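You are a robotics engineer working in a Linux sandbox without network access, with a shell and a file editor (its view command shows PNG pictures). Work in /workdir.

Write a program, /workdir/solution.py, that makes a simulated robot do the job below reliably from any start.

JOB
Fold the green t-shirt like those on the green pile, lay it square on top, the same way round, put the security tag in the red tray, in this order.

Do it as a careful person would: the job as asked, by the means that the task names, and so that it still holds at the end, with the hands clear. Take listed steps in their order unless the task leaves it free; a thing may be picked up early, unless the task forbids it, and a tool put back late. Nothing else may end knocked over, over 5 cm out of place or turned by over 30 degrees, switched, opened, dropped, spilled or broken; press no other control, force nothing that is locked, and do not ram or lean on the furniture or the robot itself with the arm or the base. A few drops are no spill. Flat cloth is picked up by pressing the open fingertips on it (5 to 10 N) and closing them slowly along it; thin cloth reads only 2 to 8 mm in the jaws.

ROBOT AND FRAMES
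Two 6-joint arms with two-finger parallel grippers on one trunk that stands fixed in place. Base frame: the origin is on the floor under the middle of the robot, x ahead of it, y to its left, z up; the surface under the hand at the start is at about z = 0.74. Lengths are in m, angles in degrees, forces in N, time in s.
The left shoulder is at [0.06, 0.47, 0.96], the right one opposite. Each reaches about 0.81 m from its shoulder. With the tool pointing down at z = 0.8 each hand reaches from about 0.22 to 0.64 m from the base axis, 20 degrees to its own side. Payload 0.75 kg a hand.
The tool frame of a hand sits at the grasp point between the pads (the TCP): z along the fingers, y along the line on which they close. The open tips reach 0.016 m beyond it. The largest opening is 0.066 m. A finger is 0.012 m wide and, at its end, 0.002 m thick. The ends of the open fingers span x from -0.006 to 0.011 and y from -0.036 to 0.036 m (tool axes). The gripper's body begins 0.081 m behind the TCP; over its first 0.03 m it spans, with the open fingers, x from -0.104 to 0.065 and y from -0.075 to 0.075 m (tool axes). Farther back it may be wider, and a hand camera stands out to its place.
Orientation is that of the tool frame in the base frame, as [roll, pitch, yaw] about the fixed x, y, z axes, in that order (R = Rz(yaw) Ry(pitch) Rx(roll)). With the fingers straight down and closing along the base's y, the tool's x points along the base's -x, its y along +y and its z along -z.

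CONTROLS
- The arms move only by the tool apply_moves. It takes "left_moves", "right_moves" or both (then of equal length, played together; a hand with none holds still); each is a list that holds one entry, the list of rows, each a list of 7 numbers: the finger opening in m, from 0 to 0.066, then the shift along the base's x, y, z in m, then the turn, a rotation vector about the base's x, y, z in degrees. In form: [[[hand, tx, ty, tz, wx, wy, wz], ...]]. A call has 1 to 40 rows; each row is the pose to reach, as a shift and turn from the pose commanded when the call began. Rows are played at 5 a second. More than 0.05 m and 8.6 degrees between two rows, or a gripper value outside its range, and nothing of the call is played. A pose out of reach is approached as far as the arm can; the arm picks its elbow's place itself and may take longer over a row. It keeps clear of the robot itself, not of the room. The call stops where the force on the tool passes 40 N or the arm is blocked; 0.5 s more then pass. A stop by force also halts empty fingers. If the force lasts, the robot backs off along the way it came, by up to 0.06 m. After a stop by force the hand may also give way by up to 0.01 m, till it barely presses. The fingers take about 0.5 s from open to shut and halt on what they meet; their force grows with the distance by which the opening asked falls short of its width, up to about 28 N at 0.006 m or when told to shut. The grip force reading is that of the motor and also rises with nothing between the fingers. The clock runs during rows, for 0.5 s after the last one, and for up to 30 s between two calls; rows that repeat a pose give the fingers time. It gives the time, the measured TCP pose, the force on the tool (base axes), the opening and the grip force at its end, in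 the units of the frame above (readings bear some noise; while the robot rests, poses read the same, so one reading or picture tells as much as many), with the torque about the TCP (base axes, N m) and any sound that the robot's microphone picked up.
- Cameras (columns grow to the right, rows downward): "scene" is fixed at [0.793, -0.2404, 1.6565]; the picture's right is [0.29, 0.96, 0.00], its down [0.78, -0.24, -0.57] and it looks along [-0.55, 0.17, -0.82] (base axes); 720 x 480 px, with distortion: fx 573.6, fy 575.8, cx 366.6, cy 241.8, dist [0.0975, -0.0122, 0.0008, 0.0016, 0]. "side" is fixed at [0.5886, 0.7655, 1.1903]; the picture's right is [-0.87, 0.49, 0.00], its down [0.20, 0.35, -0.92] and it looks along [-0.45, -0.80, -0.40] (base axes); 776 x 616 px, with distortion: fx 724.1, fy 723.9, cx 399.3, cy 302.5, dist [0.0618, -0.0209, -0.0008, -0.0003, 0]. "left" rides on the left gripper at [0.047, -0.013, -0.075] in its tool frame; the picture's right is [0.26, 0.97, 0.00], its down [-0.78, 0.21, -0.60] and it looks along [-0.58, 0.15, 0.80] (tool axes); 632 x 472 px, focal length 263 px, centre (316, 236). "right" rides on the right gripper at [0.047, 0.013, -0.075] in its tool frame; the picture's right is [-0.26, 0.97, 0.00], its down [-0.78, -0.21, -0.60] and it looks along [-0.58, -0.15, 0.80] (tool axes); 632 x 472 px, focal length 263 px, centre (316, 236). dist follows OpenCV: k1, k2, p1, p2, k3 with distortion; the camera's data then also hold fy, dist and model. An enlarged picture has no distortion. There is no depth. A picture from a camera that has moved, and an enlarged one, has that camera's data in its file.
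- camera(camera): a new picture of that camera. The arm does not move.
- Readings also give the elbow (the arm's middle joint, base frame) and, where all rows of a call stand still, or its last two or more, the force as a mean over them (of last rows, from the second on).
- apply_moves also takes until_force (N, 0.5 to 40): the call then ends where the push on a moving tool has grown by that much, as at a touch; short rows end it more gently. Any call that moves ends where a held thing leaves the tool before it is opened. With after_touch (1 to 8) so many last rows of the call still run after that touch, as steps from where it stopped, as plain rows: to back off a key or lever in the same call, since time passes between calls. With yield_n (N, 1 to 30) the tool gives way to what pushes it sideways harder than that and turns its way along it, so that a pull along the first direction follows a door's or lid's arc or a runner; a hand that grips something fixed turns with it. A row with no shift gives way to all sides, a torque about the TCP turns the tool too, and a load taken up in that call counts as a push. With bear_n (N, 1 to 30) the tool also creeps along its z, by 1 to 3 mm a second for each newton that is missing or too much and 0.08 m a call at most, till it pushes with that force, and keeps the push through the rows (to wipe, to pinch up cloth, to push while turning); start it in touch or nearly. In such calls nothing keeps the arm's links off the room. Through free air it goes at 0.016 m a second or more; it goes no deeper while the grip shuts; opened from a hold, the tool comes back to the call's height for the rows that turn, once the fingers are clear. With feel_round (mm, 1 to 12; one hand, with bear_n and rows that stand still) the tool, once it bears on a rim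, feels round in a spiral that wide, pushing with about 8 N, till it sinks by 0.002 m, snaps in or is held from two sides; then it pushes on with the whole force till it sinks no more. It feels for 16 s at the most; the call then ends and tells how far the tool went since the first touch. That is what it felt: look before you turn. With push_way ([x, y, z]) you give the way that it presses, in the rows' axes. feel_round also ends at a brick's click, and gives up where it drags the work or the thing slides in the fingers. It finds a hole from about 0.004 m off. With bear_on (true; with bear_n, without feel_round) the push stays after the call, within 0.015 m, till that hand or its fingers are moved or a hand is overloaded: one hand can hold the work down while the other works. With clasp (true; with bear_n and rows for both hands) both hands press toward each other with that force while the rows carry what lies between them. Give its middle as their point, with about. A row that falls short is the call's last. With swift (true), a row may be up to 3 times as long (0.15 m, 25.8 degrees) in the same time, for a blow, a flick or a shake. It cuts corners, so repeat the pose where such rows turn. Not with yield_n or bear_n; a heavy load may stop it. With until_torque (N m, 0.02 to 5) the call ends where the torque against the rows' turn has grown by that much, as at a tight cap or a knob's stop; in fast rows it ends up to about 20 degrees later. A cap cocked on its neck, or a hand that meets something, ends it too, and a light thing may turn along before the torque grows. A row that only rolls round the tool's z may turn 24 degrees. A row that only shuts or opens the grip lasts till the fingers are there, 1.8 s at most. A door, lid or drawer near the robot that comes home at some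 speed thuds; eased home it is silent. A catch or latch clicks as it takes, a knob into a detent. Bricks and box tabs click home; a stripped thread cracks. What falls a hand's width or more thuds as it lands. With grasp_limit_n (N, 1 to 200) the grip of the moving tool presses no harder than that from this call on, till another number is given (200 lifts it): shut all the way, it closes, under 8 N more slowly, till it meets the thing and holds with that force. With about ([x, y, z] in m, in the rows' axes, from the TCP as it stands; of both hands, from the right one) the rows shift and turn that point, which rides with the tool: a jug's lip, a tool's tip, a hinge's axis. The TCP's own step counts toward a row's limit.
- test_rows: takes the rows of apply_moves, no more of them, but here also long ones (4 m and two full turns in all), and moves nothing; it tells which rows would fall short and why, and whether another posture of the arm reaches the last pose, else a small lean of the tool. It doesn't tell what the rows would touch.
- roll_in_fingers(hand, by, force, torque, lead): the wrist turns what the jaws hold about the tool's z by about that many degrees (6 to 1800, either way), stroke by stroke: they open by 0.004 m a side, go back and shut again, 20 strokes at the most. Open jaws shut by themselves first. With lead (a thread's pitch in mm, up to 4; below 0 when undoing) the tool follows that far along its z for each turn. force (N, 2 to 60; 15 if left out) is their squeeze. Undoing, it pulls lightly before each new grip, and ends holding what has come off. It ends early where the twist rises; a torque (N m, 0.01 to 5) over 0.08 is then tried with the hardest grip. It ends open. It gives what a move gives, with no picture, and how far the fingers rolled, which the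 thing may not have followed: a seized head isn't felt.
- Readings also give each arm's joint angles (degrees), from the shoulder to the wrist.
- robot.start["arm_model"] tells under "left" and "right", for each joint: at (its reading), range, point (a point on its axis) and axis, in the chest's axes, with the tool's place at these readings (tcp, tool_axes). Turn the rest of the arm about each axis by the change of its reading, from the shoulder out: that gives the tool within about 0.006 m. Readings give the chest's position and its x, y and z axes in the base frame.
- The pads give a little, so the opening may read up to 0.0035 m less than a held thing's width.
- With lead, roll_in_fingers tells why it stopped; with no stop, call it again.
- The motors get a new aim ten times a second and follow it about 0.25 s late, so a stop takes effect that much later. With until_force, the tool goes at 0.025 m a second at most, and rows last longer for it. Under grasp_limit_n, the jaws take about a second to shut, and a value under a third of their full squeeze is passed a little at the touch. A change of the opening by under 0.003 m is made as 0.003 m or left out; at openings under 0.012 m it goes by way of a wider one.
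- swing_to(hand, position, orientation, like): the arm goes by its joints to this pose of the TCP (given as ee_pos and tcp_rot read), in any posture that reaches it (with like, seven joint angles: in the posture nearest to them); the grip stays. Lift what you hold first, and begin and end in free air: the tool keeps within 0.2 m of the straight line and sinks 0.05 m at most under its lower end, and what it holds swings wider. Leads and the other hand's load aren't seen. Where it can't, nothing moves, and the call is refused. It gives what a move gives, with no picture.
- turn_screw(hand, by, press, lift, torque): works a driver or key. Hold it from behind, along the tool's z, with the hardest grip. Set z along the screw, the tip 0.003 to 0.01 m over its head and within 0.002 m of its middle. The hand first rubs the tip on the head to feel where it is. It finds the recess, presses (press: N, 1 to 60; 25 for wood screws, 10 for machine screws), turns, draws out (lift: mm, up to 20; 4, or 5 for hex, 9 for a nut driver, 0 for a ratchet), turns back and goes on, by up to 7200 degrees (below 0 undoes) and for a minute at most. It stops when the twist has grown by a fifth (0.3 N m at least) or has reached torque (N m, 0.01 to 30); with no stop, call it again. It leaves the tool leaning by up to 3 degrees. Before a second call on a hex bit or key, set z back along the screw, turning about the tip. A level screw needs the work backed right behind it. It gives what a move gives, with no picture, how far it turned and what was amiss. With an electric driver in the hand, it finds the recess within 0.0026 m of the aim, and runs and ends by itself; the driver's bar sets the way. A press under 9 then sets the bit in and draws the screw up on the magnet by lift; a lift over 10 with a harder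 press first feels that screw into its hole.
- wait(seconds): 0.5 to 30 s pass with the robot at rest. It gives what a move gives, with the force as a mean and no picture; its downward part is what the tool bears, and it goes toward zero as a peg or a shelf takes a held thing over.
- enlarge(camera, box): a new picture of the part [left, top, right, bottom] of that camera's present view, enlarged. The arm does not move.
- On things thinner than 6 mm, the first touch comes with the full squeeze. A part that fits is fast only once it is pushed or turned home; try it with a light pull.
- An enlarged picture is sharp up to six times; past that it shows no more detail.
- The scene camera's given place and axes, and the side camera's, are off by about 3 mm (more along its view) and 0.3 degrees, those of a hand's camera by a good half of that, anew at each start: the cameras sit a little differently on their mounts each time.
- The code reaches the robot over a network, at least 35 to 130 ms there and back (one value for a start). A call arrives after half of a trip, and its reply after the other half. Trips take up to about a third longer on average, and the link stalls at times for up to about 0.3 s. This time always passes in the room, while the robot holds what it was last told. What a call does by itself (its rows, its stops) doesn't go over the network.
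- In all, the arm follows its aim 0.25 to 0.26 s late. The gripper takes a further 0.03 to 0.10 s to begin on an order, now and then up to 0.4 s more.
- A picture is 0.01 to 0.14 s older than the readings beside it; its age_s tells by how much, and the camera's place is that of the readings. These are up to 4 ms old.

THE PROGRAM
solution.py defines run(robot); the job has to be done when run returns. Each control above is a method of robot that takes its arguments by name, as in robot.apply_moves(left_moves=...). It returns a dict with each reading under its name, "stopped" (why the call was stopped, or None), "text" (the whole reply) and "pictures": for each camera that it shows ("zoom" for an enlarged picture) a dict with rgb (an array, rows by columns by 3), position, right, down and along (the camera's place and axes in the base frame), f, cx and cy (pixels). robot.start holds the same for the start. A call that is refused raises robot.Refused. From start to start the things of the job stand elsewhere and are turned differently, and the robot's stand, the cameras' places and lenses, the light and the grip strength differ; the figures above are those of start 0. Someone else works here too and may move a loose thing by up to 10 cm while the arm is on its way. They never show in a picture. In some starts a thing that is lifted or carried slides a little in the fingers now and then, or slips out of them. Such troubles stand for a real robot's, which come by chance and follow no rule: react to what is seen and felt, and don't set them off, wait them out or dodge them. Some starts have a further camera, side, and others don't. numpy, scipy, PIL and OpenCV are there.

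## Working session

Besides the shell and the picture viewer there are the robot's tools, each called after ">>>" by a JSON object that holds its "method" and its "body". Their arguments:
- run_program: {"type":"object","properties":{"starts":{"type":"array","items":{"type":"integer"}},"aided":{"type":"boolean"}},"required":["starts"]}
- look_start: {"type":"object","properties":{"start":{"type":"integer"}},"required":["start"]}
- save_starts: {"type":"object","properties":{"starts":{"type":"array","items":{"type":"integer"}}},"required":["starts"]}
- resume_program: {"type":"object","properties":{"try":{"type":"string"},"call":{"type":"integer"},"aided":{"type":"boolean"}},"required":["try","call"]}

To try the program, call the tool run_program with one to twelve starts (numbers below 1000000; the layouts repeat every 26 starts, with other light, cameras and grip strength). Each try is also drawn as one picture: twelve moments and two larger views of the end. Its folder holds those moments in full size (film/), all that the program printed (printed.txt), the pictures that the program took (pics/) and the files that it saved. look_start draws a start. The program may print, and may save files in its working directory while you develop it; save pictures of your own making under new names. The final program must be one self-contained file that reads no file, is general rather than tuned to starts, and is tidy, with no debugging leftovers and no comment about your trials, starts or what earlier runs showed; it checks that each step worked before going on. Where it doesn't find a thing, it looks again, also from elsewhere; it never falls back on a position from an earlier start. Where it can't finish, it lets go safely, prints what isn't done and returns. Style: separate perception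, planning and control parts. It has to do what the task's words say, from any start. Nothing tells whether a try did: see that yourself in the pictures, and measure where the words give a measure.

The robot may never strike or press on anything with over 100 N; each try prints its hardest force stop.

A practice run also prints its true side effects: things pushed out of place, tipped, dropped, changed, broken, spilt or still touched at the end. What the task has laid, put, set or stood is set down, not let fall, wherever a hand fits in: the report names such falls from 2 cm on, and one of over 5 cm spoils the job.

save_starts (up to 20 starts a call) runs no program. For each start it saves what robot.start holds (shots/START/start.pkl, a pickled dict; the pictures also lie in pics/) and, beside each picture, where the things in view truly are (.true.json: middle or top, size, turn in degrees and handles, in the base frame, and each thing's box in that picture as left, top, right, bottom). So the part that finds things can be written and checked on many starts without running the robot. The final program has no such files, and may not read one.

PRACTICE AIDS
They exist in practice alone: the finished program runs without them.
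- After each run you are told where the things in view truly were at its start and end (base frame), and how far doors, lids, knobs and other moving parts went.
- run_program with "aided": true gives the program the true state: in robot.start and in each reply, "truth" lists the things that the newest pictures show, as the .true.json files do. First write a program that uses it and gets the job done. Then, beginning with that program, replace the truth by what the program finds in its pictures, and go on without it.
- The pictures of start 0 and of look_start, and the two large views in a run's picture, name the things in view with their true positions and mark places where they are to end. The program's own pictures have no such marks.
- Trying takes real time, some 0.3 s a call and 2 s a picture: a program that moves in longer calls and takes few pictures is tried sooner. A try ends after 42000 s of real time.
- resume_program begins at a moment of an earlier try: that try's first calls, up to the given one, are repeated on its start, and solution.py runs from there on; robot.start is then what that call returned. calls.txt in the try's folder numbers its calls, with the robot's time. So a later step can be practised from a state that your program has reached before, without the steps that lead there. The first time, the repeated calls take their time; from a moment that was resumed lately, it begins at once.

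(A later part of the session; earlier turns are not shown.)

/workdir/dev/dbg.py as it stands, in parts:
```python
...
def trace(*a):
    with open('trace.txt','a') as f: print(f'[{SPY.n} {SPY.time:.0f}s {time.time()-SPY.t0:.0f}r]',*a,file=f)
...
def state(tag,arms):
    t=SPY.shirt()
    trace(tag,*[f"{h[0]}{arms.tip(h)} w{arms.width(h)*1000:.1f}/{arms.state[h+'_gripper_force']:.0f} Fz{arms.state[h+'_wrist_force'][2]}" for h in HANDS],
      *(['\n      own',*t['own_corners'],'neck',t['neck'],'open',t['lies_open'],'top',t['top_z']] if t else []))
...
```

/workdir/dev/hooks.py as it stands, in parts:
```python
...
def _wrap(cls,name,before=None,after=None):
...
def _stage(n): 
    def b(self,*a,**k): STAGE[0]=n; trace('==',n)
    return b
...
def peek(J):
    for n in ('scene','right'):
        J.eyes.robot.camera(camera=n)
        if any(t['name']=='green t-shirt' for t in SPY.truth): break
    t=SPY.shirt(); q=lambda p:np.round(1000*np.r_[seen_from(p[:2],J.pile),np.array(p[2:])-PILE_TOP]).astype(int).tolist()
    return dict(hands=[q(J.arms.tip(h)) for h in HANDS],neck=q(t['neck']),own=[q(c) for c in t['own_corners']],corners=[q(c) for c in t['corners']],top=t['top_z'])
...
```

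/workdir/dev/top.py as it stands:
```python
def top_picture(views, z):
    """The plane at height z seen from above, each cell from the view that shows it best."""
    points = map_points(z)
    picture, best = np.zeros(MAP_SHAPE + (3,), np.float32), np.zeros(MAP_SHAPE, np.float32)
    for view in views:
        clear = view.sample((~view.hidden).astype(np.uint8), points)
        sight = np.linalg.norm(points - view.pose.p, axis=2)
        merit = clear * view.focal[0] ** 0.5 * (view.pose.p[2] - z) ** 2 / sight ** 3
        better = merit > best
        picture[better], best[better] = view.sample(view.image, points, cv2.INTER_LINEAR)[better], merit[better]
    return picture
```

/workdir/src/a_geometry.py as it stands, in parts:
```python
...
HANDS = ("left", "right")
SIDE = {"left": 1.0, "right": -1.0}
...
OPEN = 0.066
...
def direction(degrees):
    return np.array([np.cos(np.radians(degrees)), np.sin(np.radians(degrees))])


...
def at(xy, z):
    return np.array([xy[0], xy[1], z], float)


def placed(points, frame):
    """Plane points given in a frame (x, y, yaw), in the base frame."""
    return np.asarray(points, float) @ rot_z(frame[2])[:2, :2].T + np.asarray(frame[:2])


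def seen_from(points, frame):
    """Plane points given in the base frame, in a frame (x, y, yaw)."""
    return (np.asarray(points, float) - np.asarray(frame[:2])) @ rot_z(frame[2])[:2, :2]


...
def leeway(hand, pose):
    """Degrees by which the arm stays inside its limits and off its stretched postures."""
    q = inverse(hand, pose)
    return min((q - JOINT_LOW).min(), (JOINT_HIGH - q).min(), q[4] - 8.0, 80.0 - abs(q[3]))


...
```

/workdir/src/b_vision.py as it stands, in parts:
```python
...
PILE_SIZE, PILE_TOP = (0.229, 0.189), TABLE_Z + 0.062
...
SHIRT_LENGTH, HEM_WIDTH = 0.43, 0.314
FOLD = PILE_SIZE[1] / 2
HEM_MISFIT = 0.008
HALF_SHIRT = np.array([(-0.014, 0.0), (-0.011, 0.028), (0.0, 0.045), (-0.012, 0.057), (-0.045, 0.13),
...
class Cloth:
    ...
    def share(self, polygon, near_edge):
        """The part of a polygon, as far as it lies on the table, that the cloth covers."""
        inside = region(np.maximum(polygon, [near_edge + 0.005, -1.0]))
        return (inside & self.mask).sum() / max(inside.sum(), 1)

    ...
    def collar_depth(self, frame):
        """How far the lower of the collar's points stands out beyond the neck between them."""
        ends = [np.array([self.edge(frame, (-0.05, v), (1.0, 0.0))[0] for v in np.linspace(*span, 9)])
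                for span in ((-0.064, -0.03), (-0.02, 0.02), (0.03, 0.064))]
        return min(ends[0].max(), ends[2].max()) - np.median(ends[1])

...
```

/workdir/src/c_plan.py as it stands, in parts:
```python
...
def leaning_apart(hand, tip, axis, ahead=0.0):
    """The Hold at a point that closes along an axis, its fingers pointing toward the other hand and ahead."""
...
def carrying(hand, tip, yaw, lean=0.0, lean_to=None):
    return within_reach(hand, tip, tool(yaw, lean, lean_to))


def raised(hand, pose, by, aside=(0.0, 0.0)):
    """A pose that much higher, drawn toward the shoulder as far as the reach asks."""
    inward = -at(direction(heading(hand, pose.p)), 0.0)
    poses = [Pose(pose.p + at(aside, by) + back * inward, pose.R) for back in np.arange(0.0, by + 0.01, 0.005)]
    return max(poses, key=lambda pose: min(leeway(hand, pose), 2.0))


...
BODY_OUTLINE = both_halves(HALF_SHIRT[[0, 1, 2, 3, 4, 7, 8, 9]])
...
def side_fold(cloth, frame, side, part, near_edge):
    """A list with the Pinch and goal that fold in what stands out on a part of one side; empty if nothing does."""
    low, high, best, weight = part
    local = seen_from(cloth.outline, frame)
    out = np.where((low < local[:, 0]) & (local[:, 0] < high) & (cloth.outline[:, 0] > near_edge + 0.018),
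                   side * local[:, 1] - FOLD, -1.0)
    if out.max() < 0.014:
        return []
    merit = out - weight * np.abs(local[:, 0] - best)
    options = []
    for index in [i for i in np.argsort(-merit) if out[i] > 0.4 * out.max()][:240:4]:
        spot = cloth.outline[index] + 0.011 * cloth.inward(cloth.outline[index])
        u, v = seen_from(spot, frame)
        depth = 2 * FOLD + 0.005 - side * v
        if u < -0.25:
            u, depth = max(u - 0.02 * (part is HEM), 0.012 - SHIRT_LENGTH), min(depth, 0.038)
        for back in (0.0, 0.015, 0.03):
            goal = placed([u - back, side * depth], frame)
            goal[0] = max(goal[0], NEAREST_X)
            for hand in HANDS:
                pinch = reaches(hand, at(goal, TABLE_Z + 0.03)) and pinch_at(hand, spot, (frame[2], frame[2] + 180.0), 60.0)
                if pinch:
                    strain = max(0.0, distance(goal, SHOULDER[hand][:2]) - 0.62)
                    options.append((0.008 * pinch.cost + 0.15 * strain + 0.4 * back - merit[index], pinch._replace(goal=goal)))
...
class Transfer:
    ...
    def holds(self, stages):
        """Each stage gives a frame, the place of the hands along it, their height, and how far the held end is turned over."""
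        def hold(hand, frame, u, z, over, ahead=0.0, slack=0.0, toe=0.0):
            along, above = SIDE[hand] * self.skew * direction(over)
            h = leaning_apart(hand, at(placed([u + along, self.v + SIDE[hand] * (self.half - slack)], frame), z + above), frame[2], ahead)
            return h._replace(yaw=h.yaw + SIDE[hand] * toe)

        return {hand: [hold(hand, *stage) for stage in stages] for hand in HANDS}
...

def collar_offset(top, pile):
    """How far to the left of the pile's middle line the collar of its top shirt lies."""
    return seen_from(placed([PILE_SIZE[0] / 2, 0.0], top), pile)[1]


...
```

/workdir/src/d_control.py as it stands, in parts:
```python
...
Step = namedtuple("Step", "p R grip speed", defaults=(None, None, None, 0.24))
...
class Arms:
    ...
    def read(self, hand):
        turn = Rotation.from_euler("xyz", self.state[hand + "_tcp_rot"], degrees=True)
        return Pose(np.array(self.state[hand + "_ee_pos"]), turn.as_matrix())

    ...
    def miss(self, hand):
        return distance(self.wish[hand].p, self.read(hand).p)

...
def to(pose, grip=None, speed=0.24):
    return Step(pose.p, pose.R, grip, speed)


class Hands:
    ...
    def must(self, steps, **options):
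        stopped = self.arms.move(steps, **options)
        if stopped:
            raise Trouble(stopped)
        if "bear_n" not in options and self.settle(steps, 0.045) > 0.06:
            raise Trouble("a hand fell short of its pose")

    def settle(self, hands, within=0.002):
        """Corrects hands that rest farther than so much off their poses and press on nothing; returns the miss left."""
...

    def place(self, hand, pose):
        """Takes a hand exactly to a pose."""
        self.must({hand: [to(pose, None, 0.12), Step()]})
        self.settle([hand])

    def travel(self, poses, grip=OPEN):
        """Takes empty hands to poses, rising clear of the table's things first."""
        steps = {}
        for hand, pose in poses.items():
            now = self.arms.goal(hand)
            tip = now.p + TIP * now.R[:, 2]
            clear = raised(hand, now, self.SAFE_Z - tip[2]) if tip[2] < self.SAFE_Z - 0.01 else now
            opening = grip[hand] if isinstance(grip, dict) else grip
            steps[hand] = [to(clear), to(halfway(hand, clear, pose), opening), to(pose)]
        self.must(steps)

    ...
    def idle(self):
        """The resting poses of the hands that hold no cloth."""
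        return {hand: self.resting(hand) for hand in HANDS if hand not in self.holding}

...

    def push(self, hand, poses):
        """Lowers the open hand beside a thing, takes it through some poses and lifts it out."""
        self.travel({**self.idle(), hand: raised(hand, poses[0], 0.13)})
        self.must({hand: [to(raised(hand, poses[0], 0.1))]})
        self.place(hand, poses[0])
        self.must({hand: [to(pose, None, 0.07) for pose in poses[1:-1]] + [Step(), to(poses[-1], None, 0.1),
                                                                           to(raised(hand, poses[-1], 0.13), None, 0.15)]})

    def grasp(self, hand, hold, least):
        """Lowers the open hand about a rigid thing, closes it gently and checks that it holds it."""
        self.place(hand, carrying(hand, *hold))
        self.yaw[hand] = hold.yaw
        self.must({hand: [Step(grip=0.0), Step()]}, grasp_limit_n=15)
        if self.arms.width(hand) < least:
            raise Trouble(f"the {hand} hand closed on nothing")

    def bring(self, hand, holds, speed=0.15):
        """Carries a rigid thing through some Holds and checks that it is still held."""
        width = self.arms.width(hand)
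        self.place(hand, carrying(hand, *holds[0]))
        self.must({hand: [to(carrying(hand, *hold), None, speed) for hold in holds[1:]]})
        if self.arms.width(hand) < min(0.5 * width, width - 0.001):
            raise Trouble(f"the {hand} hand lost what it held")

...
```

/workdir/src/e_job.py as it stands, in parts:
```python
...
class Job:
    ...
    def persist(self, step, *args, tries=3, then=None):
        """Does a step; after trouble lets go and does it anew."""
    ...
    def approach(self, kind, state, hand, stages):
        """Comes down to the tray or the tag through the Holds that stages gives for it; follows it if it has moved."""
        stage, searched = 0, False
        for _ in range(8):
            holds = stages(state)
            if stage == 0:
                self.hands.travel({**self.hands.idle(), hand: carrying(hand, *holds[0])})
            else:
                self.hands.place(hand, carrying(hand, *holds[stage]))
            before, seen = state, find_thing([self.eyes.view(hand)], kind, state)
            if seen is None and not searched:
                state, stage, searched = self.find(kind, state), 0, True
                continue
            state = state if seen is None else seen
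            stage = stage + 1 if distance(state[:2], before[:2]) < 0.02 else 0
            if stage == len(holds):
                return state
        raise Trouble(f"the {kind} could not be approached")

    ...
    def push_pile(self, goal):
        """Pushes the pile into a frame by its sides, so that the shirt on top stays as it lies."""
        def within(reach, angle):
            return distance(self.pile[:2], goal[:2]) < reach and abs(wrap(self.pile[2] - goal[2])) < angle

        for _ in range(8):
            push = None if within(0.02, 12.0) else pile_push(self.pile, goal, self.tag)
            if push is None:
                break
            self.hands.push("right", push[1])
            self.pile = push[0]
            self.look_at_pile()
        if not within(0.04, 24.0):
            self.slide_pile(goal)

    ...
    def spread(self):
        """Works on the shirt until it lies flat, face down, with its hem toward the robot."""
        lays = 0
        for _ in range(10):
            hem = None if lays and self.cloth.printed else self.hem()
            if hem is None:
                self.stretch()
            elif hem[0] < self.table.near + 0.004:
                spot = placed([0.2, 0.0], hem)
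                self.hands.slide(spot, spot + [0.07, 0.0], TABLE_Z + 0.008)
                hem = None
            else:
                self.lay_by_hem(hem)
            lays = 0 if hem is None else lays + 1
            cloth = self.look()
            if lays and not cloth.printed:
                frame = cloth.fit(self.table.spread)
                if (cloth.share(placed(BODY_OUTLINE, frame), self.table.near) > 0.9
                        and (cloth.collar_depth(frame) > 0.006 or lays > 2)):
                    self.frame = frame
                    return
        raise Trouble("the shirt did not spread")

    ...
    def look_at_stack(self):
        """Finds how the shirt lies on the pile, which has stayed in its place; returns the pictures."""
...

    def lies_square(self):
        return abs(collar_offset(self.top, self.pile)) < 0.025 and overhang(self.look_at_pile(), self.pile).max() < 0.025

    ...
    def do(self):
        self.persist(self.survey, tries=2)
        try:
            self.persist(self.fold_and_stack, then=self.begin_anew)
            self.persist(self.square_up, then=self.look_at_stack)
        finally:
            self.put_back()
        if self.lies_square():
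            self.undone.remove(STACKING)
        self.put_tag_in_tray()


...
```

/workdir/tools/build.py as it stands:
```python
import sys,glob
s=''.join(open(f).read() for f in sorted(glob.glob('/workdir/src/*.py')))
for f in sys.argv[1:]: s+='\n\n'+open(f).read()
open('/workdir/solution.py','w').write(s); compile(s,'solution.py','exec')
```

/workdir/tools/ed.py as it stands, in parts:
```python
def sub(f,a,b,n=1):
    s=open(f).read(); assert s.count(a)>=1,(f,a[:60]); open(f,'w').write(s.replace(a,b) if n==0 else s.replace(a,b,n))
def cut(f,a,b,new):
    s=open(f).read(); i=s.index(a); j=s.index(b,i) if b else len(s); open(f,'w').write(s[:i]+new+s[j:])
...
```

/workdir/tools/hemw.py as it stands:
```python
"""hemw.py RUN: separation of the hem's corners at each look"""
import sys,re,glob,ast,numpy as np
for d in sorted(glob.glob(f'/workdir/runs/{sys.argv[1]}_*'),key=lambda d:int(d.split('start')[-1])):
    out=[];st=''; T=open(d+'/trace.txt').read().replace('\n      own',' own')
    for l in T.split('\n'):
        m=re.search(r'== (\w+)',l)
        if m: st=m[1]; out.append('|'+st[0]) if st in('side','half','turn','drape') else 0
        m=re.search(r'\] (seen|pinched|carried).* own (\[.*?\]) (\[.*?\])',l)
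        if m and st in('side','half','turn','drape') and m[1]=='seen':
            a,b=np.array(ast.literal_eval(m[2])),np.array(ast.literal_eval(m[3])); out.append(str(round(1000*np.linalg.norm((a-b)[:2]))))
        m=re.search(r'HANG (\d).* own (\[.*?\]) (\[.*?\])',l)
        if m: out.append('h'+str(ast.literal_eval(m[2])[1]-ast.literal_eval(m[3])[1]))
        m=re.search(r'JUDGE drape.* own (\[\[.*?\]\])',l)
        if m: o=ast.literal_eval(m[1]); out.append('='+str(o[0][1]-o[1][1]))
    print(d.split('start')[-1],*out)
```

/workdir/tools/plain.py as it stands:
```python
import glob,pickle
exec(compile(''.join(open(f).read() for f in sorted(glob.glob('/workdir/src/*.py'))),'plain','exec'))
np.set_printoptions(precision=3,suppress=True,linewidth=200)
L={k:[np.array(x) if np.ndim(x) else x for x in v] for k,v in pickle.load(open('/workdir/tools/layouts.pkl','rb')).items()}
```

```bash
cd /workdir && cp -r src old/src022 && python3 - <<'E'
exec(open('/workdir/tools/ed.py').read())
sub(V,"FOLD = PILE_SIZE[1] / 2\n","FOLD = PILE_SIZE[1] / 2 - 0.005     # the sides are folded a little narrow, since they give way as the shirt is lifted\n")
sub(P,"    if out.max() < 0.014:","    if out.max() < 0.017:")
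sub(P,"min(depth, 0.038)","min(depth, 0.024)")
sub(P,"""        def hold(hand, frame, u, z, over, ahead=0.0, slack=0.0, toe=0.0):
            along, above = SIDE[hand] * self.skew * direction(over)
            h = leaning_apart(hand, at(placed([u + along, self.v + SIDE[hand] * (self.half - slack)], frame), z + above), frame[2], ahead)
            return h._replace(yaw=h.yaw + SIDE[hand] * toe)
""","""        def hold(hand, frame, u, z, over):
            along, above = SIDE[hand] * self.skew * direction(over)
            return leaning_apart(hand, at(placed([u + along, self.v + SIDE[hand] * self.half], frame), z + above), frame[2])
""")
sub(P,"def collar_offset(top, pile):",'''def side_tuck(hand, pile):
    """The poses by which a hand strokes up its side of the pile and tucks in what bulges at the shoulder."""
    return [carrying(hand, *leaning_apart(hand, at(placed([0.05, SIDE[hand] * (PILE_SIZE[1] / 2 + out)], pile), PILE_TOP + above), pile[2]))
            for out, above in ((0.05, -0.022), (0.014, -0.02), (0.008, 0.004), (-0.008, 0.01), (0.045, 0.01))]


def collar_offset(top, pile):''')
cut(C,"    def place(self, hand, pose):","    def travel(",'''    def place(self, poses):
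        """Takes hands exactly to their poses."""
        self.must({hand: [to(pose, None, 0.12), Step()] for hand, pose in poses.items()})
        self.settle(poses)

''')
cut(C,"    def push(self, hand, poses):","    def grasp(",'''    def push(self, paths, opening=OPEN):
        """Lowers open hands beside a thing, takes them through their lists of poses and lifts them out."""
        self.travel({**self.idle(), **{hand: raised(hand, poses[0], 0.13) for hand, poses in paths.items()}}, opening)
        self.must({hand: [to(raised(hand, poses[0], 0.1))] for hand, poses in paths.items()})
        self.place({hand: poses[0] for hand, poses in paths.items()})
        self.must({hand: [to(pose, None, 0.07) for pose in poses[1:-1]]
                   + [Step(), Step(), to(poses[-1], None, 0.1), to(raised(hand, poses[-1], 0.13), None, 0.15)]
                   for hand, poses in paths.items()})

''')
sub(C,"self.place(hand, carrying(hand, *hold))","self.place({hand: carrying(hand, *hold)})")
sub(C,"self.place(hand, carrying(hand, *holds[0]))","self.place({hand: carrying(hand, *holds[0])})")
sub(J,"self.hands.place(hand, carrying(hand, *holds[stage]))","self.hands.place({hand: carrying(hand, *holds[stage])})")
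sub(J,'self.hands.push("right", push[1])','self.hands.push({"right": push[1]})')
sub(J,"""                if (cloth.share(placed(BODY_OUTLINE, frame), self.table.near) > 0.9
                        and (cloth.collar_depth(frame) > 0.006 or lays > 2)):
""","""                collar_out = frame[0] > self.table.spread[0] - 0.028 and (cloth.collar_depth(frame) > 0.006 or lays > 2)
                if collar_out and cloth.share(placed(BODY_OUTLINE, frame), self.table.near) > 0.9:
""")
sub(J,"    def lies_square(self):",'''    def tuck_in(self):
        self.hands.push({hand: side_tuck(hand, self.pile) for hand in HANDS}, 0.044)
        self.look_at_stack()

    def lies_square(self):''')
sub(J,"""            self.persist(self.square_up, then=self.look_at_stack)
""","""            self.persist(self.square_up, then=self.look_at_stack)
            self.persist(self.tuck_in, then=self.look_at_stack)
""")
E
cat tools/ed.py; cat >> dev/hooks.py <<'E'
_wrap(Job,'tuck_in',before=_stage('tuck'))
_wrap(Arms,'correct',before=lambda s,hs:any(s.miss(h)>0.08 for h in hs) and trace('TEXT',s.state['text'][:260].replace('\n',' ')))
_wrap(Job,'drape',before=lambda s,*a:trace('HANG',peek(s)))
E
python3 tools/build.py dev/top.py dev/dbg.py dev/hooks.py && cat > /tmp/t.py <<'E'
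exec(open('/workdir/tools/plain.py').read())
import glob,re
for d in sorted(glob.glob('/workdir/runs/02[12]_*')):
    m=re.search(r'JUDGE drape pile \[(.*?)\]',open(d+'/trace.txt').read()); p=np.array(m[1].split(),float)
    print(d[-2:],p,[ (round(min(leeway(h,q) for q in side_tuck(h,p)),1), np.round(seen_from(side_tuck(h,p)[2].R[:2,2],(0,0,p[2])),2).tolist(), round(leeway(h,raised(h,side_tuck(h,p)[0],0.13)),1)) for h in HANDS])
E
python3 /tmp/t.py | head -24
```

```text
def sub(f,a,b,n=1):
    s=open(f).read(); assert s.count(a)>=1,(f,a[:60]); open(f,'w').write(s.replace(a,b) if n==0 else s.replace(a,b,n))
def cut(f,a,b,new):
    s=open(f).read(); i=s.index(a); j=s.index(b,i) if b else len(s); open(f,'w').write(s[:i]+new+s[j:])
A,V,P,C,J=[f'/workdir/src/{n}.py' for n in ('a_geometry','b_vision','c_plan','d_control','e_job')]
53 [ 0.416 -0.164 13.   ] [(np.float64(14.2), [-0.0, -0.5], np.float64(32.8)), (np.float64(29.3), [-0.0, 0.5], np.float64(41.8))]
54 [ 0.409 -0.17  13.   ] [(np.float64(14.1), [-0.0, -0.5], np.float64(32.9)), (np.float64(30.4), [-0.0, 0.5], np.float64(43.2))]
55 [ 0.408 -0.183 17.   ] [(np.float64(13.8), [0.0, -0.5], np.float64(33.2)), (np.float64(28.3), [0.0, 0.5], np.float64(40.6))]
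59 [ 0.424 -0.197 15.   ] [(np.float64(5.5), [-0.0, -0.5], np.float64(27.2)), (np.float64(27.4), [-0.0, 0.5], np.float64(39.5))]
60 [ 0.41 -0.17 12.  ] [(np.float64(13.3), [0.0, -0.5], np.float64(32.1)), (np.float64(30.9), [-0.0, 0.5], np.float64(43.8))]
64 [ 0.428 -0.179 19.   ] [(np.float64(12.4), [0.0, -0.5], np.float64(32.1)), (np.float64(23.8), [0.0, 0.5], np.float64(35.0))]
67 [ 0.431 -0.157 14.   ] [(np.float64(13.6), [-0.0, -0.5], np.float64(32.3)), (np.float64(26.2), [-0.0, 0.5], np.float64(38.0))]
69 [ 0.411 -0.207 20.   ] [(np.float64(9.1), [0.0, -0.5], np.float64(30.1)), (np.float64(26.4), [-0.0, 0.5], np.float64(38.2))]
72 [ 0.406 -0.17  13.   ] [(np.float64(14.6), [-0.0, -0.5], np.float64(33.3)), (np.float64(30.9), [-0.0, 0.5], np.float64(43.8))]
75 [ 0.41  -0.168 14.   ] [(np.float64(14.9), [-0.0, -0.5], np.float64(33.6)), (np.float64(29.6), [-0.0, 0.5], np.float64(42.2))]
76 [ 0.411 -0.23  28.   ] [(np.float64(5.9), [-0.0, -0.5], np.float64(28.6)), (np.float64(21.5), [-0.0, 0.5], np.float64(32.3))]
77 [ 0.413 -0.168 10.   ] [(np.float64(11.8), [0.0, -0.5], np.float64(30.6)), (np.float64(31.7), [0.0, 0.5], np.float64(44.8))]
78 [ 0.413 -0.186 14.   ] [(np.float64(10.4), [-0.0, -0.5], np.float64(30.2)), (np.float64(29.5), [-0.0, 0.5], np.float64(42.1))]
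82 [ 0.416 -0.201 14.   ] [(np.float64(5.3), [-0.0, -0.5], np.float64(27.0)), (np.float64(29.3), [-0.0, 0.5], np.float64(41.8))]
83 [ 0.411 -0.167 12.   ] [(np.float64(13.8), [0.0, -0.5], np.float64(32.4)), (np.float64(30.7), [-0.0, 0.5], np.float64(43.6))]
84 [ 0.412 -0.198 19.   ] [(np.float64(10.7), [0.0, -0.5], np.float64(31.1)), (np.float64(26.7), [0.0, 0.5], np.float64(38.6))]
87 [ 0.405 -0.179 13.   ] [(np.float64(12.9), [-0.0, -0.5], np.float64(32.0)), (np.float64(31.2), [-0.0, 0.5], np.float64(44.2))]
88 [ 0.421 -0.22  21.   ] [(np.float64(8.6), [0.0, -0.5], np.float64(26.6)), (np.float64(24.3), [0.0, 0.5], np.float64(35.6))]
89 [ 0.412 -0.212 18.   ] [(np.float64(5.9), [0.0, -0.5], np.float64(28.0)), (np.float64(27.5), [0.0, 0.5], np.float64(39.6))]
91 [ 0.415 -0.171 12.   ] [(np.float64(12.2), [0.0, -0.5], np.float64(31.2)), (np.float64(30.2), [-0.0, 0.5], np.float64(43.0))]
92 [ 0.408 -0.171 13.   ] [(np.float64(14.1), [-0.0, -0.5], np.float64(32.8)), (np.float64(30.6), [-0.0, 0.5], np.float64(43.4))]
94 [ 0.42  -0.173 10.   ] [(np.float64(9.2), [0.0, -0.5], np.float64(28.6)), (np.float64(30.8), [0.0, 0.5], np.float64(43.7))]
96 [ 0.416 -0.172  8.   ] [(np.float64(8.6), [0.0, -0.5], np.float64(27.9)), (np.float64(32.6), [0.0, 0.5], np.float64(45.9))]
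97 [ 0.411 -0.168 13.   ] [(np.float64(14.2), [-0.0, -0.5], np.float64(32.9)), (np.float64(30.1), [-0.0, 0.5], np.float64(42.8))]
```

```bash
cd /workdir && (timeout 500 python3 tools/mock.py 15 2>&1 | tail -5; grep -E "==|LETGO|Traceback|Error" /tmp/mock/15/trace.txt | tail -22 | cut -c1-100 | tr '\n' ' '); python3 tools/build.py dev/top.py dev/dbg.py dev/hooks.py
```

```text
    if before: before(self,*a,**k)
               ~~~~~~^^^^^^^^^^^^^
TypeError: <lambda>() missing 1 required positional argument: 'p'

ok 326.00000000000006
[31 26s 14r] == tray [39 36s 14r] == tag [46 51s 14r] == stretch [46 51s 14r] == fetch [76 99s 15r] == stretch [96 133s 16r] == flat [109 152s 16r] == side [143 200s 16r] == half [156 218s 17r] == turn [186 265s 17r] == drape [207 310s 17r] == square [219 326s 17r] == tuck [219 326s 17r] == back [219 326s 18r] Traceback (most recent call last): TypeError: 'float' object is not subscriptable Traceback (most recent call last): TypeError: <lambda>() missing 1 required positional argument: 'p' 
```

```bash
cd /workdir && grep -B14 "'float' object" /tmp/mock/15/trace.txt | head -24 | cut -c1-170; grep -n "Hands,'push'" dev/hooks.py | cut -c1-60
```

```text
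    ~~~~~~~~~~~~^^^^^^^^^^^^^^^^^^^^^^^^^^^^^^^^^^^^^^^
  File "solution.py", line 1522, in persist
    return step(*args)
  File "solution.py", line 2047, in g
    r=f(self,*a,**k)
  File "solution.py", line 1926, in tuck_in
    self.hands.push({hand: side_tuck(hand, self.pile) for hand in HANDS}, 0.044)
    ~~~~~~~~~~~~~~~^^^^^^^^^^^^^^^^^^^^^^^^^^^^^^^^^^^^^^^^^^^^^^^^^^^^^^^^^^^^^
  File "solution.py", line 2046, in g
    if before: before(self,*a,**k)
               ~~~~~~^^^^^^^^^^^^^
  File "solution.py", line 2082, in <lambda>
    _wrap(Hands,'push',before=lambda s,h,p:trace('push',np.round(p[0].p,3),np.round(p[-2].p,3)),after=lambda s,r,*a:state('pushed',s.arms))
                                                                 ~^^^
TypeError: 'float' object is not subscriptable
42:_wrap(Hands,'push',before=lambda s,h,p:trace('push',np.ro
```

```bash
cd /workdir && python3 - <<'E'
exec(open('/workdir/tools/ed.py').read())
sub('dev/hooks.py',"before=lambda s,h,p:trace('push',np.round(p[0].p,3),np.round(p[-2].p,3))","before=lambda s,ps,*a:trace('push',*[np.round(p[k].p,3) for p in ps.values() for k in (0,-2)])")
E
python3 tools/build.py dev/top.py dev/dbg.py dev/hooks.py; (timeout 500 python3 tools/mock.py 15 2>&1 | tail -3; grep -E "==|LETGO|Traceback|Error" /tmp/mock/15/trace.txt | tail -8 | cut -c1-100 | tr '\n' ' ')
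```

```text
reach fetch left [0.48 0.13 1.12] [(3, -3)]
ok 441.6000000000002
[186 265s 17r] == drape [207 310s 17r] == square [219 326s 17r] == tuck [229 344s 18r] == back [247 392s 18r] == tray [255 402s 18r] == check [257 406s 18r] == tag [264 423s 18r] == tag 
```

>>> {"method": "run_program", "body": {"starts": [105,110,111,113,117,118,119,123,124,125,126,127], "aided": true}}

```text
start 105: the program ran to its end; ended at 588 s after 374 calls; force stops 0; side effects: none; picture: runs/023_start105/film.png
truly, at the start (base frame, m): green t-shirt middle [0.404, 0.125, 0.768], its own corners (two of the hem, then the upper outer ends) [[0.428, 0.051, 0.742], [0.361, 0.121, 0.741], [0.486, 0.154, 0.741], [0.453, 0.122, 0.776]], the middle of its top edge [0.447, 0.133, 0.769], 22% lying open; security tag middle [0.366, -0.263, 0.751], turned 178.0 degrees; red tray top [0.413, 0.339, 0.744], turned 103.0 degrees; red tray middle [0.413, 0.339, 0.755], turned -77.0 degrees
truly, at the end (base frame, m): green t-shirt middle [0.586, -0.306, 0.815], its own corners (two of the hem, then the upper outer ends) [[0.71, -0.287, 0.804], [0.618, -0.421, 0.806], [0.628, -0.336, 0.807], [0.642, -0.251, 0.809]], the middle of its top edge [0.676, -0.379, 0.804], 29% lying open; security tag middle [0.417, 0.335, 0.755], turned 174.0 degrees; red tray top [0.419, 0.339, 0.744], turned 103.0 degrees; red tray middle [0.419, 0.339, 0.755], turned -77.0 degrees; folded green t-shirt middle [0.599, -0.306, 0.792], turned -120.0 degrees; folded green t-shirt middle [0.596, -0.31, 0.771], turned -116.0 degrees; folded green t-shirt middle [0.602, -0.306, 0.75], turned -117.0 degrees

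start 110: the program ran to its end; ended at 471 s after 297 calls; force stops 0; side effects: none; picture: runs/023_start110/film.png
truly, at the start (base frame, m): green t-shirt middle [0.47, 0.168, 0.768], its own corners (two of the hem, then the upper outer ends) [[0.502, 0.097, 0.742], [0.428, 0.158, 0.741], [0.548, 0.205, 0.741], [0.52, 0.169, 0.776]], the middle of its top edge [0.512, 0.18, 0.769], 22% lying open; security tag middle [0.277, -0.376, 0.751], turned -47.0 degrees; red tray top [0.494, 0.425, 0.744], turned 79.0 degrees; red tray middle [0.494, 0.425, 0.755], turned -101.0 degrees; folded green t-shirt middle [0.559, -0.206, 0.792], turned -71.0 degrees; folded green t-shirt middle [0.565, -0.213, 0.771], turned -70.0 degrees; folded green t-shirt middle [0.569, -0.203, 0.75], turned -72.0 degrees; folded blue t-shirt middle [0.79, 0.535, 0.812], turned -90.0 degrees; folded blue t-shirt middle [0.793, 0.539, 0.791], turned -89.0 degrees; folded blue t-shirt middle [0.787, 0.541, 0.771], turned -90.0 degrees; folded blue t-shirt middle [0.786, 0.536, 0.75], turned -89.0 degrees
truly, at the end (base frame, m): green t-shirt middle [0.539, -0.203, 0.815], its own corners (two of the hem, then the upper outer ends) [[0.6, -0.085, 0.808], [0.652, -0.267, 0.808], [0.583, -0.16, 0.819], [0.556, -0.139, 0.815]], the middle of its top edge [0.647, -0.158, 0.804], 31% lying open; security tag middle [0.494, 0.421, 0.755], turned -47.0 degrees; red tray top [0.494, 0.425, 0.744], turned 79.0 degrees; red tray middle [0.494, 0.425, 0.755], turned -101.0 degrees; folded green t-shirt middle [0.551, -0.206, 0.792], turned -69.0 degrees; folded green t-shirt middle [0.549, -0.199, 0.771], turned -69.0 degrees; folded green t-shirt middle [0.547,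 -0.192, 0.75], turned -71.0 degrees

start 111: the program ran to its end; ended at 569 s after 332 calls; force stops 0; side effects: none; picture: runs/023_start111/film.png
truly, at the start (base frame, m): green t-shirt middle [0.425, -0.085, 0.768], its own corners (two of the hem, then the upper outer ends) [[0.463, -0.153, 0.742], [0.385, -0.098, 0.741], [0.501, -0.042, 0.741], [0.475, -0.08, 0.776]], the middle of its top edge [0.467, -0.069, 0.769], 22% lying open; security tag middle [0.281, -0.292, 0.751], turned 52.0 degrees; red tray top [0.403, 0.283, 0.744], turned 98.0 degrees; red tray middle [0.403, 0.283, 0.755], turned -82.0 degrees; folded green t-shirt middle [0.5, -0.465, 0.792], turned -74.0 degrees; folded green t-shirt middle [0.507, -0.469, 0.771], turned -73.0 degrees; folded green t-shirt middle [0.51, -0.46, 0.75], turned -75.0 degrees
truly, at the end (base frame, m): green t-shirt middle [0.475, -0.466, 0.815], its own corners (two of the hem, then the upper outer ends) [[0.555, -0.4, 0.81], [0.571, -0.491, 0.813], [0.546, -0.458, 0.813], [0.499, -0.414, 0.812]], the middle of its top edge [0.584, -0.429, 0.804], 28% lying open; security tag middle [0.406, 0.276, 0.755], turned 32.0 degrees; red tray top [0.404, 0.283, 0.744], turned 98.0 degrees; folded green t-shirt middle [0.486, -0.463, 0.792], turned -75.0 degrees; folded green t-shirt middle [0.495, -0.462, 0.771], turned -74.0 degrees; red tray middle [0.404, 0.283, 0.755], turned -82.0 degrees; folded green t-shirt middle [0.498, -0.454, 0.75], turned -76.0 degrees

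start 113: the program ran to its end; ended at 640 s after 393 calls; force stops 0; side effects: none; picture: runs/023_start113/film.png
truly, at the start (base frame, m): green t-shirt middle [0.513, -0.209, 0.768], its own corners (two of the hem, then the upper outer ends) [[0.574, -0.258, 0.742], [0.48, -0.236, 0.741], [0.567, -0.141, 0.741], [0.557, -0.186, 0.776]], the middle of its top edge [0.546, -0.179, 0.769], 22% lying open; security tag middle [0.321, -0.506, 0.751], turned 34.0 degrees; red tray top [0.386, 0.109, 0.744], turned 84.0 degrees; red tray middle [0.386, 0.109, 0.755], turned -96.0 degrees; folded green t-shirt middle [0.564, -0.502, 0.792], turned -110.0 degrees; folded green t-shirt middle [0.564, -0.511, 0.771], turned -109.0 degrees; folded green t-shirt middle [0.571, -0.505, 0.75], turned -111.0 degrees
truly, at the end (base frame, m): green t-shirt middle [0.583, -0.532, 0.817], its own corners (two of the hem, then the upper outer ends) [[0.686, -0.504, 0.814], [0.651, -0.603, 0.81], [0.621, -0.525, 0.82], [0.575, -0.497, 0.818]], the middle of its top edge [0.7, -0.541, 0.801], 28% lying open; security tag middle [0.391, 0.102, 0.755], turned 37.0 degrees; red tray top [0.391, 0.11, 0.744], turned 85.0 degrees; folded green t-shirt middle [0.563, -0.52, 0.771], turned -101.0 degrees; folded green t-shirt middle [0.583, -0.526, 0.792], turned -92.0 degrees; folded green t-shirt middle [0.568, -0.512, 0.75], turned -103.0 degrees; red tray middle [0.391, 0.11, 0.755], turned -95.0 degrees
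Not done: lay it square on the pile

start 117: the program ran to its end; ended at 569 s after 366 calls; force stops 0; side effects: none; picture: runs/023_start117/film.png
truly, at the start (base frame, m): green t-shirt middle [0.483, -0.13, 0.768], its own corners (two of the hem, then the upper outer ends) [[0.53, -0.193, 0.742], [0.444, -0.148, 0.741], [0.552, -0.077, 0.741], [0.531, -0.118, 0.776]], the middle of its top edge [0.522, -0.109, 0.769], 22% lying open; security tag middle [0.268, -0.406, 0.751], turned 156.0 degrees; red tray top [0.484, 0.155, 0.744], turned 72.0 degrees; red tray middle [0.484, 0.155, 0.755], turned -108.0 degrees; folded green t-shirt middle [0.587, -0.432, 0.792], turned -101.0 degrees; folded green t-shirt middle [0.588, -0.447, 0.771], turned -100.0 degrees
truly, at the end (base frame, m): green t-shirt middle [0.602, -0.437, 0.814], its own corners (two of the hem, then the upper outer ends) [[0.699, -0.359, 0.817], [0.68, -0.513, 0.807], [0.653, -0.419, 0.817], [0.647, -0.387, 0.808]], the middle of its top edge [0.717, -0.462, 0.804], 30% lying open; security tag middle [0.494, 0.152, 0.755], turned 151.0 degrees; red tray top [0.491, 0.152, 0.744], turned 72.0 degrees; folded green t-shirt middle [0.598, -0.436, 0.771], turned -98.0 degrees; folded green t-shirt middle [0.618, -0.432, 0.792], turned -92.0 degrees; folded green t-shirt middle [0.603, -0.43, 0.75], turned -100.0 degrees; red tray middle [0.491, 0.152, 0.755], turned -108.0 degrees
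Not done: lay it square on the pile

start 118: the program ran to its end; ended at 579 s after 357 calls; force stops 0; side effects: none; picture: runs/023_start118/film.png
truly, at the start (base frame, m): green t-shirt middle [0.418, -0.068, 0.768], its own corners (two of the hem, then the upper outer ends) [[0.484, -0.108, 0.742], [0.389, -0.099, 0.741], [0.462, 0.008, 0.741], [0.458, -0.038, 0.776]], the middle of its top edge [0.446, -0.033, 0.769], 22% lying open; security tag middle [0.351, -0.372, 0.751], turned -168.0 degrees; red tray top [0.377, 0.199, 0.744], turned 127.0 degrees; red tray middle [0.377, 0.199, 0.755], turned -53.0 degrees; folded green t-shirt middle [0.541, -0.498, 0.792], turned -79.0 degrees; folded green t-shirt middle [0.547, -0.499, 0.771], turned -78.0 degrees; folded green t-shirt middle [0.551, -0.492, 0.75], turned -80.0 degrees
truly, at the end (base frame, m): green t-shirt middle [0.516, -0.456, 0.817], its own corners (two of the hem, then the upper outer ends) [[0.589, -0.339, 0.804], [0.586, -0.494, 0.81], [0.551, -0.418, 0.821], [0.544, -0.392, 0.81]], the middle of its top edge [0.617, -0.401, 0.804], 28% lying open; security tag middle [0.381, 0.198, 0.755], turned -162.0 degrees; red tray top [0.378, 0.204, 0.744], turned 109.0 degrees; folded green t-shirt middle [0.531, -0.469, 0.792], turned -71.0 degrees; folded green t-shirt middle [0.553, -0.464, 0.771], turned -59.0 degrees; red tray middle [0.378, 0.204, 0.755], turned -71.0 degrees; folded green t-shirt middle [0.551, -0.45, 0.75], turned -60.0 degrees
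Not done: lay it square on the pile

start 119: the program ran to its end; ended at 605 s after 373 calls; force stops 0; side effects: security tag was let fall 2 cm into its place; picture: runs/023_start119/film.png
truly, at the start (base frame, m): green t-shirt middle [0.604, -0.102, 0.768], its own corners (two of the hem, then the upper outer ends) [[0.662, -0.154, 0.742], [0.569, -0.127, 0.741], [0.662, -0.036, 0.741], [0.649, -0.081, 0.776]], the middle of its top edge [0.638, -0.073, 0.769], 22% lying open; security tag middle [0.505, -0.375, 0.751], turned -74.0 degrees; red tray top [0.475, 0.246, 0.744], turned 72.0 degrees; red tray middle [0.475, 0.246, 0.755], turned -108.0 degrees
truly, at the end (base frame, m): green t-shirt middle [0.575, -0.57, 0.816], its own corners (two of the hem, then the upper outer ends) [[0.682, -0.54, 0.81], [0.621, -0.646, 0.818], [0.611, -0.621, 0.821], [0.636, -0.59, 0.808]], the middle of its top edge [0.689, -0.597, 0.804], 28% lying open; security tag middle [0.482, 0.236, 0.755], turned -74.0 degrees; red tray top [0.483, 0.243, 0.744], turned 72.0 degrees; red tray middle [0.483, 0.243, 0.755], turned -108.0 degrees; folded green t-shirt middle [0.592, -0.58, 0.792], turned -108.0 degrees; folded green t-shirt middle [0.592, -0.586, 0.771], turned -105.0 degrees

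start 123: the program ran to its end; ended at 572 s after 347 calls; force stops 0; side effects: none; picture: runs/023_start123/film.png
truly, at the start (base frame, m): green t-shirt middle [0.457, -0.089, 0.768], its own corners (two of the hem, then the upper outer ends) [[0.514, -0.142, 0.742], [0.422, -0.113, 0.741], [0.516, -0.025, 0.741], [0.503, -0.069, 0.776]], the middle of its top edge [0.492, -0.061, 0.769], 22% lying open; security tag middle [0.284, -0.275, 0.751], turned -111.0 degrees; red tray top [0.374, 0.262, 0.744], turned 120.0 degrees; red tray middle [0.374, 0.262, 0.755], turned -60.0 degrees; folded green t-shirt middle [0.58, -0.378, 0.792], turned -108.0 degrees; folded green t-shirt middle [0.58, -0.388, 0.771], turned -107.0 degrees; folded green t-shirt middle [0.587, -0.382, 0.75], turned -110.0 degrees
truly, at the end (base frame, m): green t-shirt middle [0.557, -0.381, 0.815], its own corners (two of the hem, then the upper outer ends) [[0.668, -0.344, 0.814], [0.611, -0.439, 0.81], [0.636, -0.407, 0.815], [0.569, -0.435, 0.812]], the middle of its top edge [0.677, -0.405, 0.803], 30% lying open; security tag middle [0.379, 0.256, 0.755], turned -118.0 degrees; red tray top [0.38, 0.258, 0.744], turned 120.0 degrees; red tray middle [0.38, 0.258, 0.755], turned -60.0 degrees; folded green t-shirt middle [0.566, -0.38, 0.792], turned -108.0 degrees; folded green t-shirt middle [0.568, -0.388, 0.771], turned -104.0 degrees; folded green t-shirt middle [0.574, -0.381, 0.75], turned -106.0 degrees

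start 124: the program ran to its end; ended at 589 s after 350 calls; force stops 0; side effects: none; picture: runs/023_start124/film.png
truly, at the start (base frame, m): green t-shirt middle [0.509, 0.153, 0.768], its own corners (two of the hem, then the upper outer ends) [[0.574, 0.109, 0.742], [0.479, 0.124, 0.741], [0.557, 0.226, 0.741], [0.551, 0.18, 0.776]], the middle of its top edge [0.539, 0.186, 0.769], 22% lying open; security tag middle [0.408, -0.153, 0.751], turned 160.0 degrees; red tray top [0.377, 0.383, 0.744], turned 60.0 degrees; red tray middle [0.377, 0.383, 0.755], turned -120.0 degrees
truly, at the end (base frame, m): green t-shirt middle [0.637, -0.154, 0.814], its own corners (two of the hem, then the upper outer ends) [[0.74, -0.096, 0.813], [0.722, -0.273, 0.793], [0.668, -0.147, 0.822], [0.649, -0.11, 0.816]], the middle of its top edge [0.75, -0.149, 0.804], 30% lying open; security tag middle [0.378, 0.375, 0.755], turned 160.0 degrees; red tray top [0.376, 0.381, 0.744], turned 60.0 degrees; red tray middle [0.376, 0.381, 0.755], turned -120.0 degrees

start 125: the program ran to its end; ended at 588 s after 348 calls; force stops 0; side effects: none; picture: runs/023_start125/film.png
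truly, at the start (base frame, m): green t-shirt middle [0.495, 0.029, 0.768], its own corners (two of the hem, then the upper outer ends) [[0.561, -0.012, 0.742], [0.465, -0.001, 0.741], [0.541, 0.103, 0.741], [0.536, 0.058, 0.777]], the middle of its top edge [0.524, 0.063, 0.769], 22% lying open; security tag middle [0.343, -0.251, 0.751], turned -153.0 degrees; red tray top [0.335, 0.282, 0.744], turned 106.0 degrees; red tray middle [0.335, 0.282, 0.755], turned -74.0 degrees; folded green t-shirt middle [0.557, -0.39, 0.792], turned -115.0 degrees; folded green t-shirt middle [0.555, -0.394, 0.771], turned -114.0 degrees; folded green t-shirt middle [0.563, -0.39, 0.75], turned -117.0 degrees
truly, at the end (base frame, m): green t-shirt middle [0.542, -0.388, 0.815], its own corners (two of the hem, then the upper outer ends) [[0.656, -0.373, 0.812], [0.557, -0.516, 0.78], [0.584, -0.372, 0.822], [0.585, -0.359, 0.817]], the middle of its top edge [0.656, -0.433, 0.804], 32% lying open; security tag middle [0.343, 0.28, 0.755], turned -145.0 degrees; red tray top [0.34, 0.282, 0.744], turned 106.0 degrees; red tray middle [0.34, 0.282, 0.755], turned -74.0 degrees; folded green t-shirt middle [0.554, -0.399, 0.792], turned -113.0 degrees; folded green t-shirt middle [0.552, -0.399, 0.771], turned -112.0 degrees; folded green t-shirt middle [0.559, -0.394, 0.75], turned -114.0 degrees

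start 126: the program ran to its end; ended at 548 s after 339 calls; force stops 0; side effects: none; picture: runs/023_start126/film.png
truly, at the start (base frame, m): green t-shirt middle [0.429, -0.072, 0.768], its own corners (two of the hem, then the upper outer ends) [[0.497, -0.11, 0.742], [0.401, -0.103, 0.741], [0.471, 0.005, 0.741], [0.469, -0.041, 0.776]], the middle of its top edge [0.456, -0.036, 0.769], 22% lying open; security tag middle [0.399, -0.483, 0.751], turned 101.0 degrees; red tray top [0.499, 0.248, 0.744], turned 73.0 degrees; folded green t-shirt middle [0.583, -0.388, 0.792], turned -95.0 degrees; folded green t-shirt middle [0.586, -0.398, 0.771], turned -94.0 degrees; folded green t-shirt middle [0.592, -0.395, 0.75], turned -97.0 degrees; red tray middle [0.499, 0.248, 0.755], turned -107.0 degrees
truly, at the end (base frame, m): green t-shirt middle [0.545, -0.378, 0.816], its own corners (two of the hem, then the upper outer ends) [[0.641, -0.332, 0.809], [0.634, -0.449, 0.811], [0.589, -0.371, 0.817], [0.569, -0.315, 0.812]], the middle of its top edge [0.659, -0.405, 0.804], 28% lying open; security tag middle [0.503, 0.25, 0.755], turned 85.0 degrees; red tray top [0.506, 0.247, 0.744], turned 73.0 degrees; folded green t-shirt middle [0.566, -0.383, 0.792], turned -100.0 degrees; folded green t-shirt middle [0.568, -0.39, 0.771], turned -97.0 degrees; red tray middle [0.506, 0.247, 0.755], turned -107.0 degrees; folded green t-shirt middle [0.573, -0.385, 0.75], turned -98.0 degrees

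start 127: the program ran to its end; ended at 556 s after 325 calls; force stops 0; side effects: none; picture: runs/023_start127/film.png
truly, at the start (base frame, m): green t-shirt middle [0.485, -0.194, 0.768], its own corners (two of the hem, then the upper outer ends) [[0.526, -0.26, 0.742], [0.445, -0.209, 0.741], [0.558, -0.147, 0.741], [0.534, -0.186, 0.776]], the middle of its top edge [0.525, -0.176, 0.769], 22% lying open; security tag middle [0.296, -0.434, 0.751], turned 156.0 degrees; red tray top [0.353, 0.057, 0.744], turned 73.0 degrees; red tray middle [0.353, 0.057, 0.755], turned -107.0 degrees; folded green t-shirt middle [0.541, -0.501, 0.792], turned -98.0 degrees; folded green t-shirt middle [0.543, -0.513, 0.771], turned -97.0 degrees; folded green t-shirt middle [0.549, -0.51, 0.75], turned -100.0 degrees
truly, at the end (base frame, m): green t-shirt middle [0.554, -0.484, 0.816], its own corners (two of the hem, then the upper outer ends) [[0.631, -0.406, 0.808], [0.64, -0.545, 0.812], [0.624, -0.506, 0.813], [0.598, -0.453, 0.807]], the middle of its top edge [0.675, -0.462, 0.804], 29% lying open; security tag middle [0.356, 0.056, 0.755], turned -142.0 degrees; red tray top [0.354, 0.058, 0.744], turned 73.0 degrees; folded green t-shirt middle [0.522, -0.489, 0.771], turned -94.0 degrees; folded green t-shirt middle [0.563, -0.479, 0.792], turned -80.0 degrees; folded green t-shirt middle [0.523, -0.489, 0.75], turned -92.0 degrees
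Not done: lay it square on the pile
```

```bash
cd /workdir; cat tools/onpile.py | cut -c1-260; python3 tools/hemw.py 023 > /tmp/h.txt; while read s rest; do w=$(grep " strip " runs/023_start$s/trace.txt | tail -1 | sed 's/.*\] \[//; s/0\.//g; s/\]//'); echo "$s $rest  W $w"; done < /tmp/h.txt; grep -h TEXT runs/023*/trace.txt | head -2;  grep -E "LETGO|STOP" runs/023*/trace.txt | cut -c10-200
```

```text
"""onpile.py run[,run] [which: first|last|all] [w]: the laid shirt in the true pile frame"""
import sys,re; exec(open('/workdir/tools/lib.py').read())
which=sys.argv[2] if len(sys.argv)>2 else 'first'; w=int(sys.argv[3]) if len(sys.argv)>3 else 300; ims=[];lab=[]
for d in sum([bystart(f'/workdir/runs/{r}'+('' if 'start' in r else '_*')) for r in sys.argv[1].split(',')],[]):
    J=[(int(m[0]),[float(x) for x in m[2].split()],m[1]) for m in re.findall(r'\[(\d+) [^\]]*\] JUDGE (\w+) pile \[([^\]]*)\]',open(d+'/trace.txt').read())]
    fs=sorted(glob.glob(d+'/m*_onpile.pkl')); fs={'first':fs[:1],'last':fs[-1:],'ends':fs[:1]+fs[1:][-1:],'all':fs}[which]
    for f in fs:
        n=int(f.split('/')[-1][1:4]); views,t=load_shot(f); fr=np.array(min(J,key=lambda j:abs(j[0]-n))[1])
        g=(np.indices((w,w)).transpose(1,2,0)-w/2)*-0.34/w; P=np.dstack([placed(g,fr),np.full((w,w),PILE_TOP+0.02)])
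        def merit(v):
            c=v.sample((~v.hidden).astype(np.uint8),P); return c.mean()**3*((v.pose.p[2]-PILE_TOP)/np.linalg.norm(v.pose.p-at(fr,PILE_TOP)))**3
        v=max(views,key=merit); im=bgr(v.sample(v.image,P,cv2.INTER_LINEAR)).copy(); q=lambda p:tuple(int(round(x)) for x in (w/2-np.array(p)[::-1]*w/0.34))
        cv2.polylines(im,[np.array([q(p) for p in rectangle(*PILE_SIZE)])],True,(0,0,255),1)
        if t:
            for i,c in enumerate(t['own_corners']+[t['neck']]): cv2.putText(im,'0123n'[i],np.array(q(seen_from(c[:2],fr)))+[-4,4],0,0.45,(255,0,255),1)
        ims.append(im); lab.append(d.split('start')[-1]+' '+str(n))
save(ims,lab,min(len(ims),1800//w),w)
105 |s 247 248 248 183 98 |h 83 |t 83 85 |d =167  W 168 175 173 177 185 183 175 168 163
110 |s 275 184 89 |h 79 |t 76 72 |d =195  W 171 171 171 171 175 179 179 177 177
111 |s 256 258 234 150 46 |h 28 |t 30 30 |d =94  W 166 163 162 162 165 165 169 165 153
113 |s 308 307 274 134 64 |h 51 |t 51 51 |d =103  W 176 174 17  174 175 174 17  161 153
117 |s 311 311 181 72 |h 73 |t 66 61 |d 68 =153  W 172 175 172 175 179 181 184 184 182
118 |s 315 207 82 |h 94 |t 92 91 |d =160  W 172 167 167 175 177 175 176 173 173
119 |s 309 308 304 190 68 |h 58 |t 58 61 62 |d =122  W 169 173 172 171 171 171 175 173 173
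123 |s 304 280 170 73 |h 88 |t 85 82 |d =109  W 168 175 171 17  174 175 175 167 158
124 |s 264 238 177 84 |h 101 |t 101 101 101 |d =189  W 165 167 17  177 173 174 172 172 172
125 |s 264 159 91 |h 92 |t 80 69 |d 79 =177  W 164 172 174 177 176 176 177 182 182
126 |s 319 310 181 61 |h 57 |t 55 57 |d =116  W 164 171 167 169 175 175 178 171 167
127 |s 306 307 210 98 |h 95 |t 94 91 |d =140  W 151 155 155 161 171 173 176 173 165
[146 229s 1117r] TEXT time_s: 229.2 left_ee_pos: [0.5608, 0.0844, 0.9359] left_tcp_rot: [172.5, 12.8, 119.5] left_wrist_force: [-2.8, 2.1, 1.3] left_wrist_torque: [-0.18, -0.16, -0.02] left_width: 0.066 left_gripper_force: 0.0 left_joint angles: [38.3, 61.5, 0.0, 13.4, -2.2, 90.5, 
[181 311s 1520r] TEXT time_s: 311.3 left_ee_pos: [0.628, 0.1457, 0.7667] left_tcp_rot: [173.2, 27.7, 93.5] left_wrist_force: [-16.3, 6.9, 2.9] left_wrist_torque: [-0.15, -0.16, 0.09] left_width: 0.0255 left_gripper_force: 0.1 left_joint angles: [23.5, 66.5, 0.0, 39.4, 25.2, 57.0, -
start117/trace.txt:[189 323s 1627r] STOP apply_moves stopped in row 5 (right hand): the held thing left the tool; the commanded pose is now the measured one
start117/trace.txt:[325 522s 2740r] STOP apply_moves stopped in row 4 (left hand): the held thing left the tool; the commanded pose is now the measured one
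start117/trace.txt:[325 522s 2740r] LETGO ow 4 (left hand): the held thing left the tool; the commanded pose is now the measured one
start123/trace.txt:[252 434s 2389r] STOP apply_moves stopped in row 5 (left hand): the held thing left the tool; the commanded pose is now the measured one
start123/trace.txt:[252 434s 2389r] LETGO ow 5 (left hand): the held thing left the tool; the commanded pose is now the measured one
start123/trace.txt:[271 460s 2410r] LETGO <run_path>.Trouble: the tray does not stand where it should
start125/trace.txt:[211 375s 2049r] STOP apply_moves stopped in row 5 (left hand): the held thing left the tool; the commanded pose is now the measured one
```

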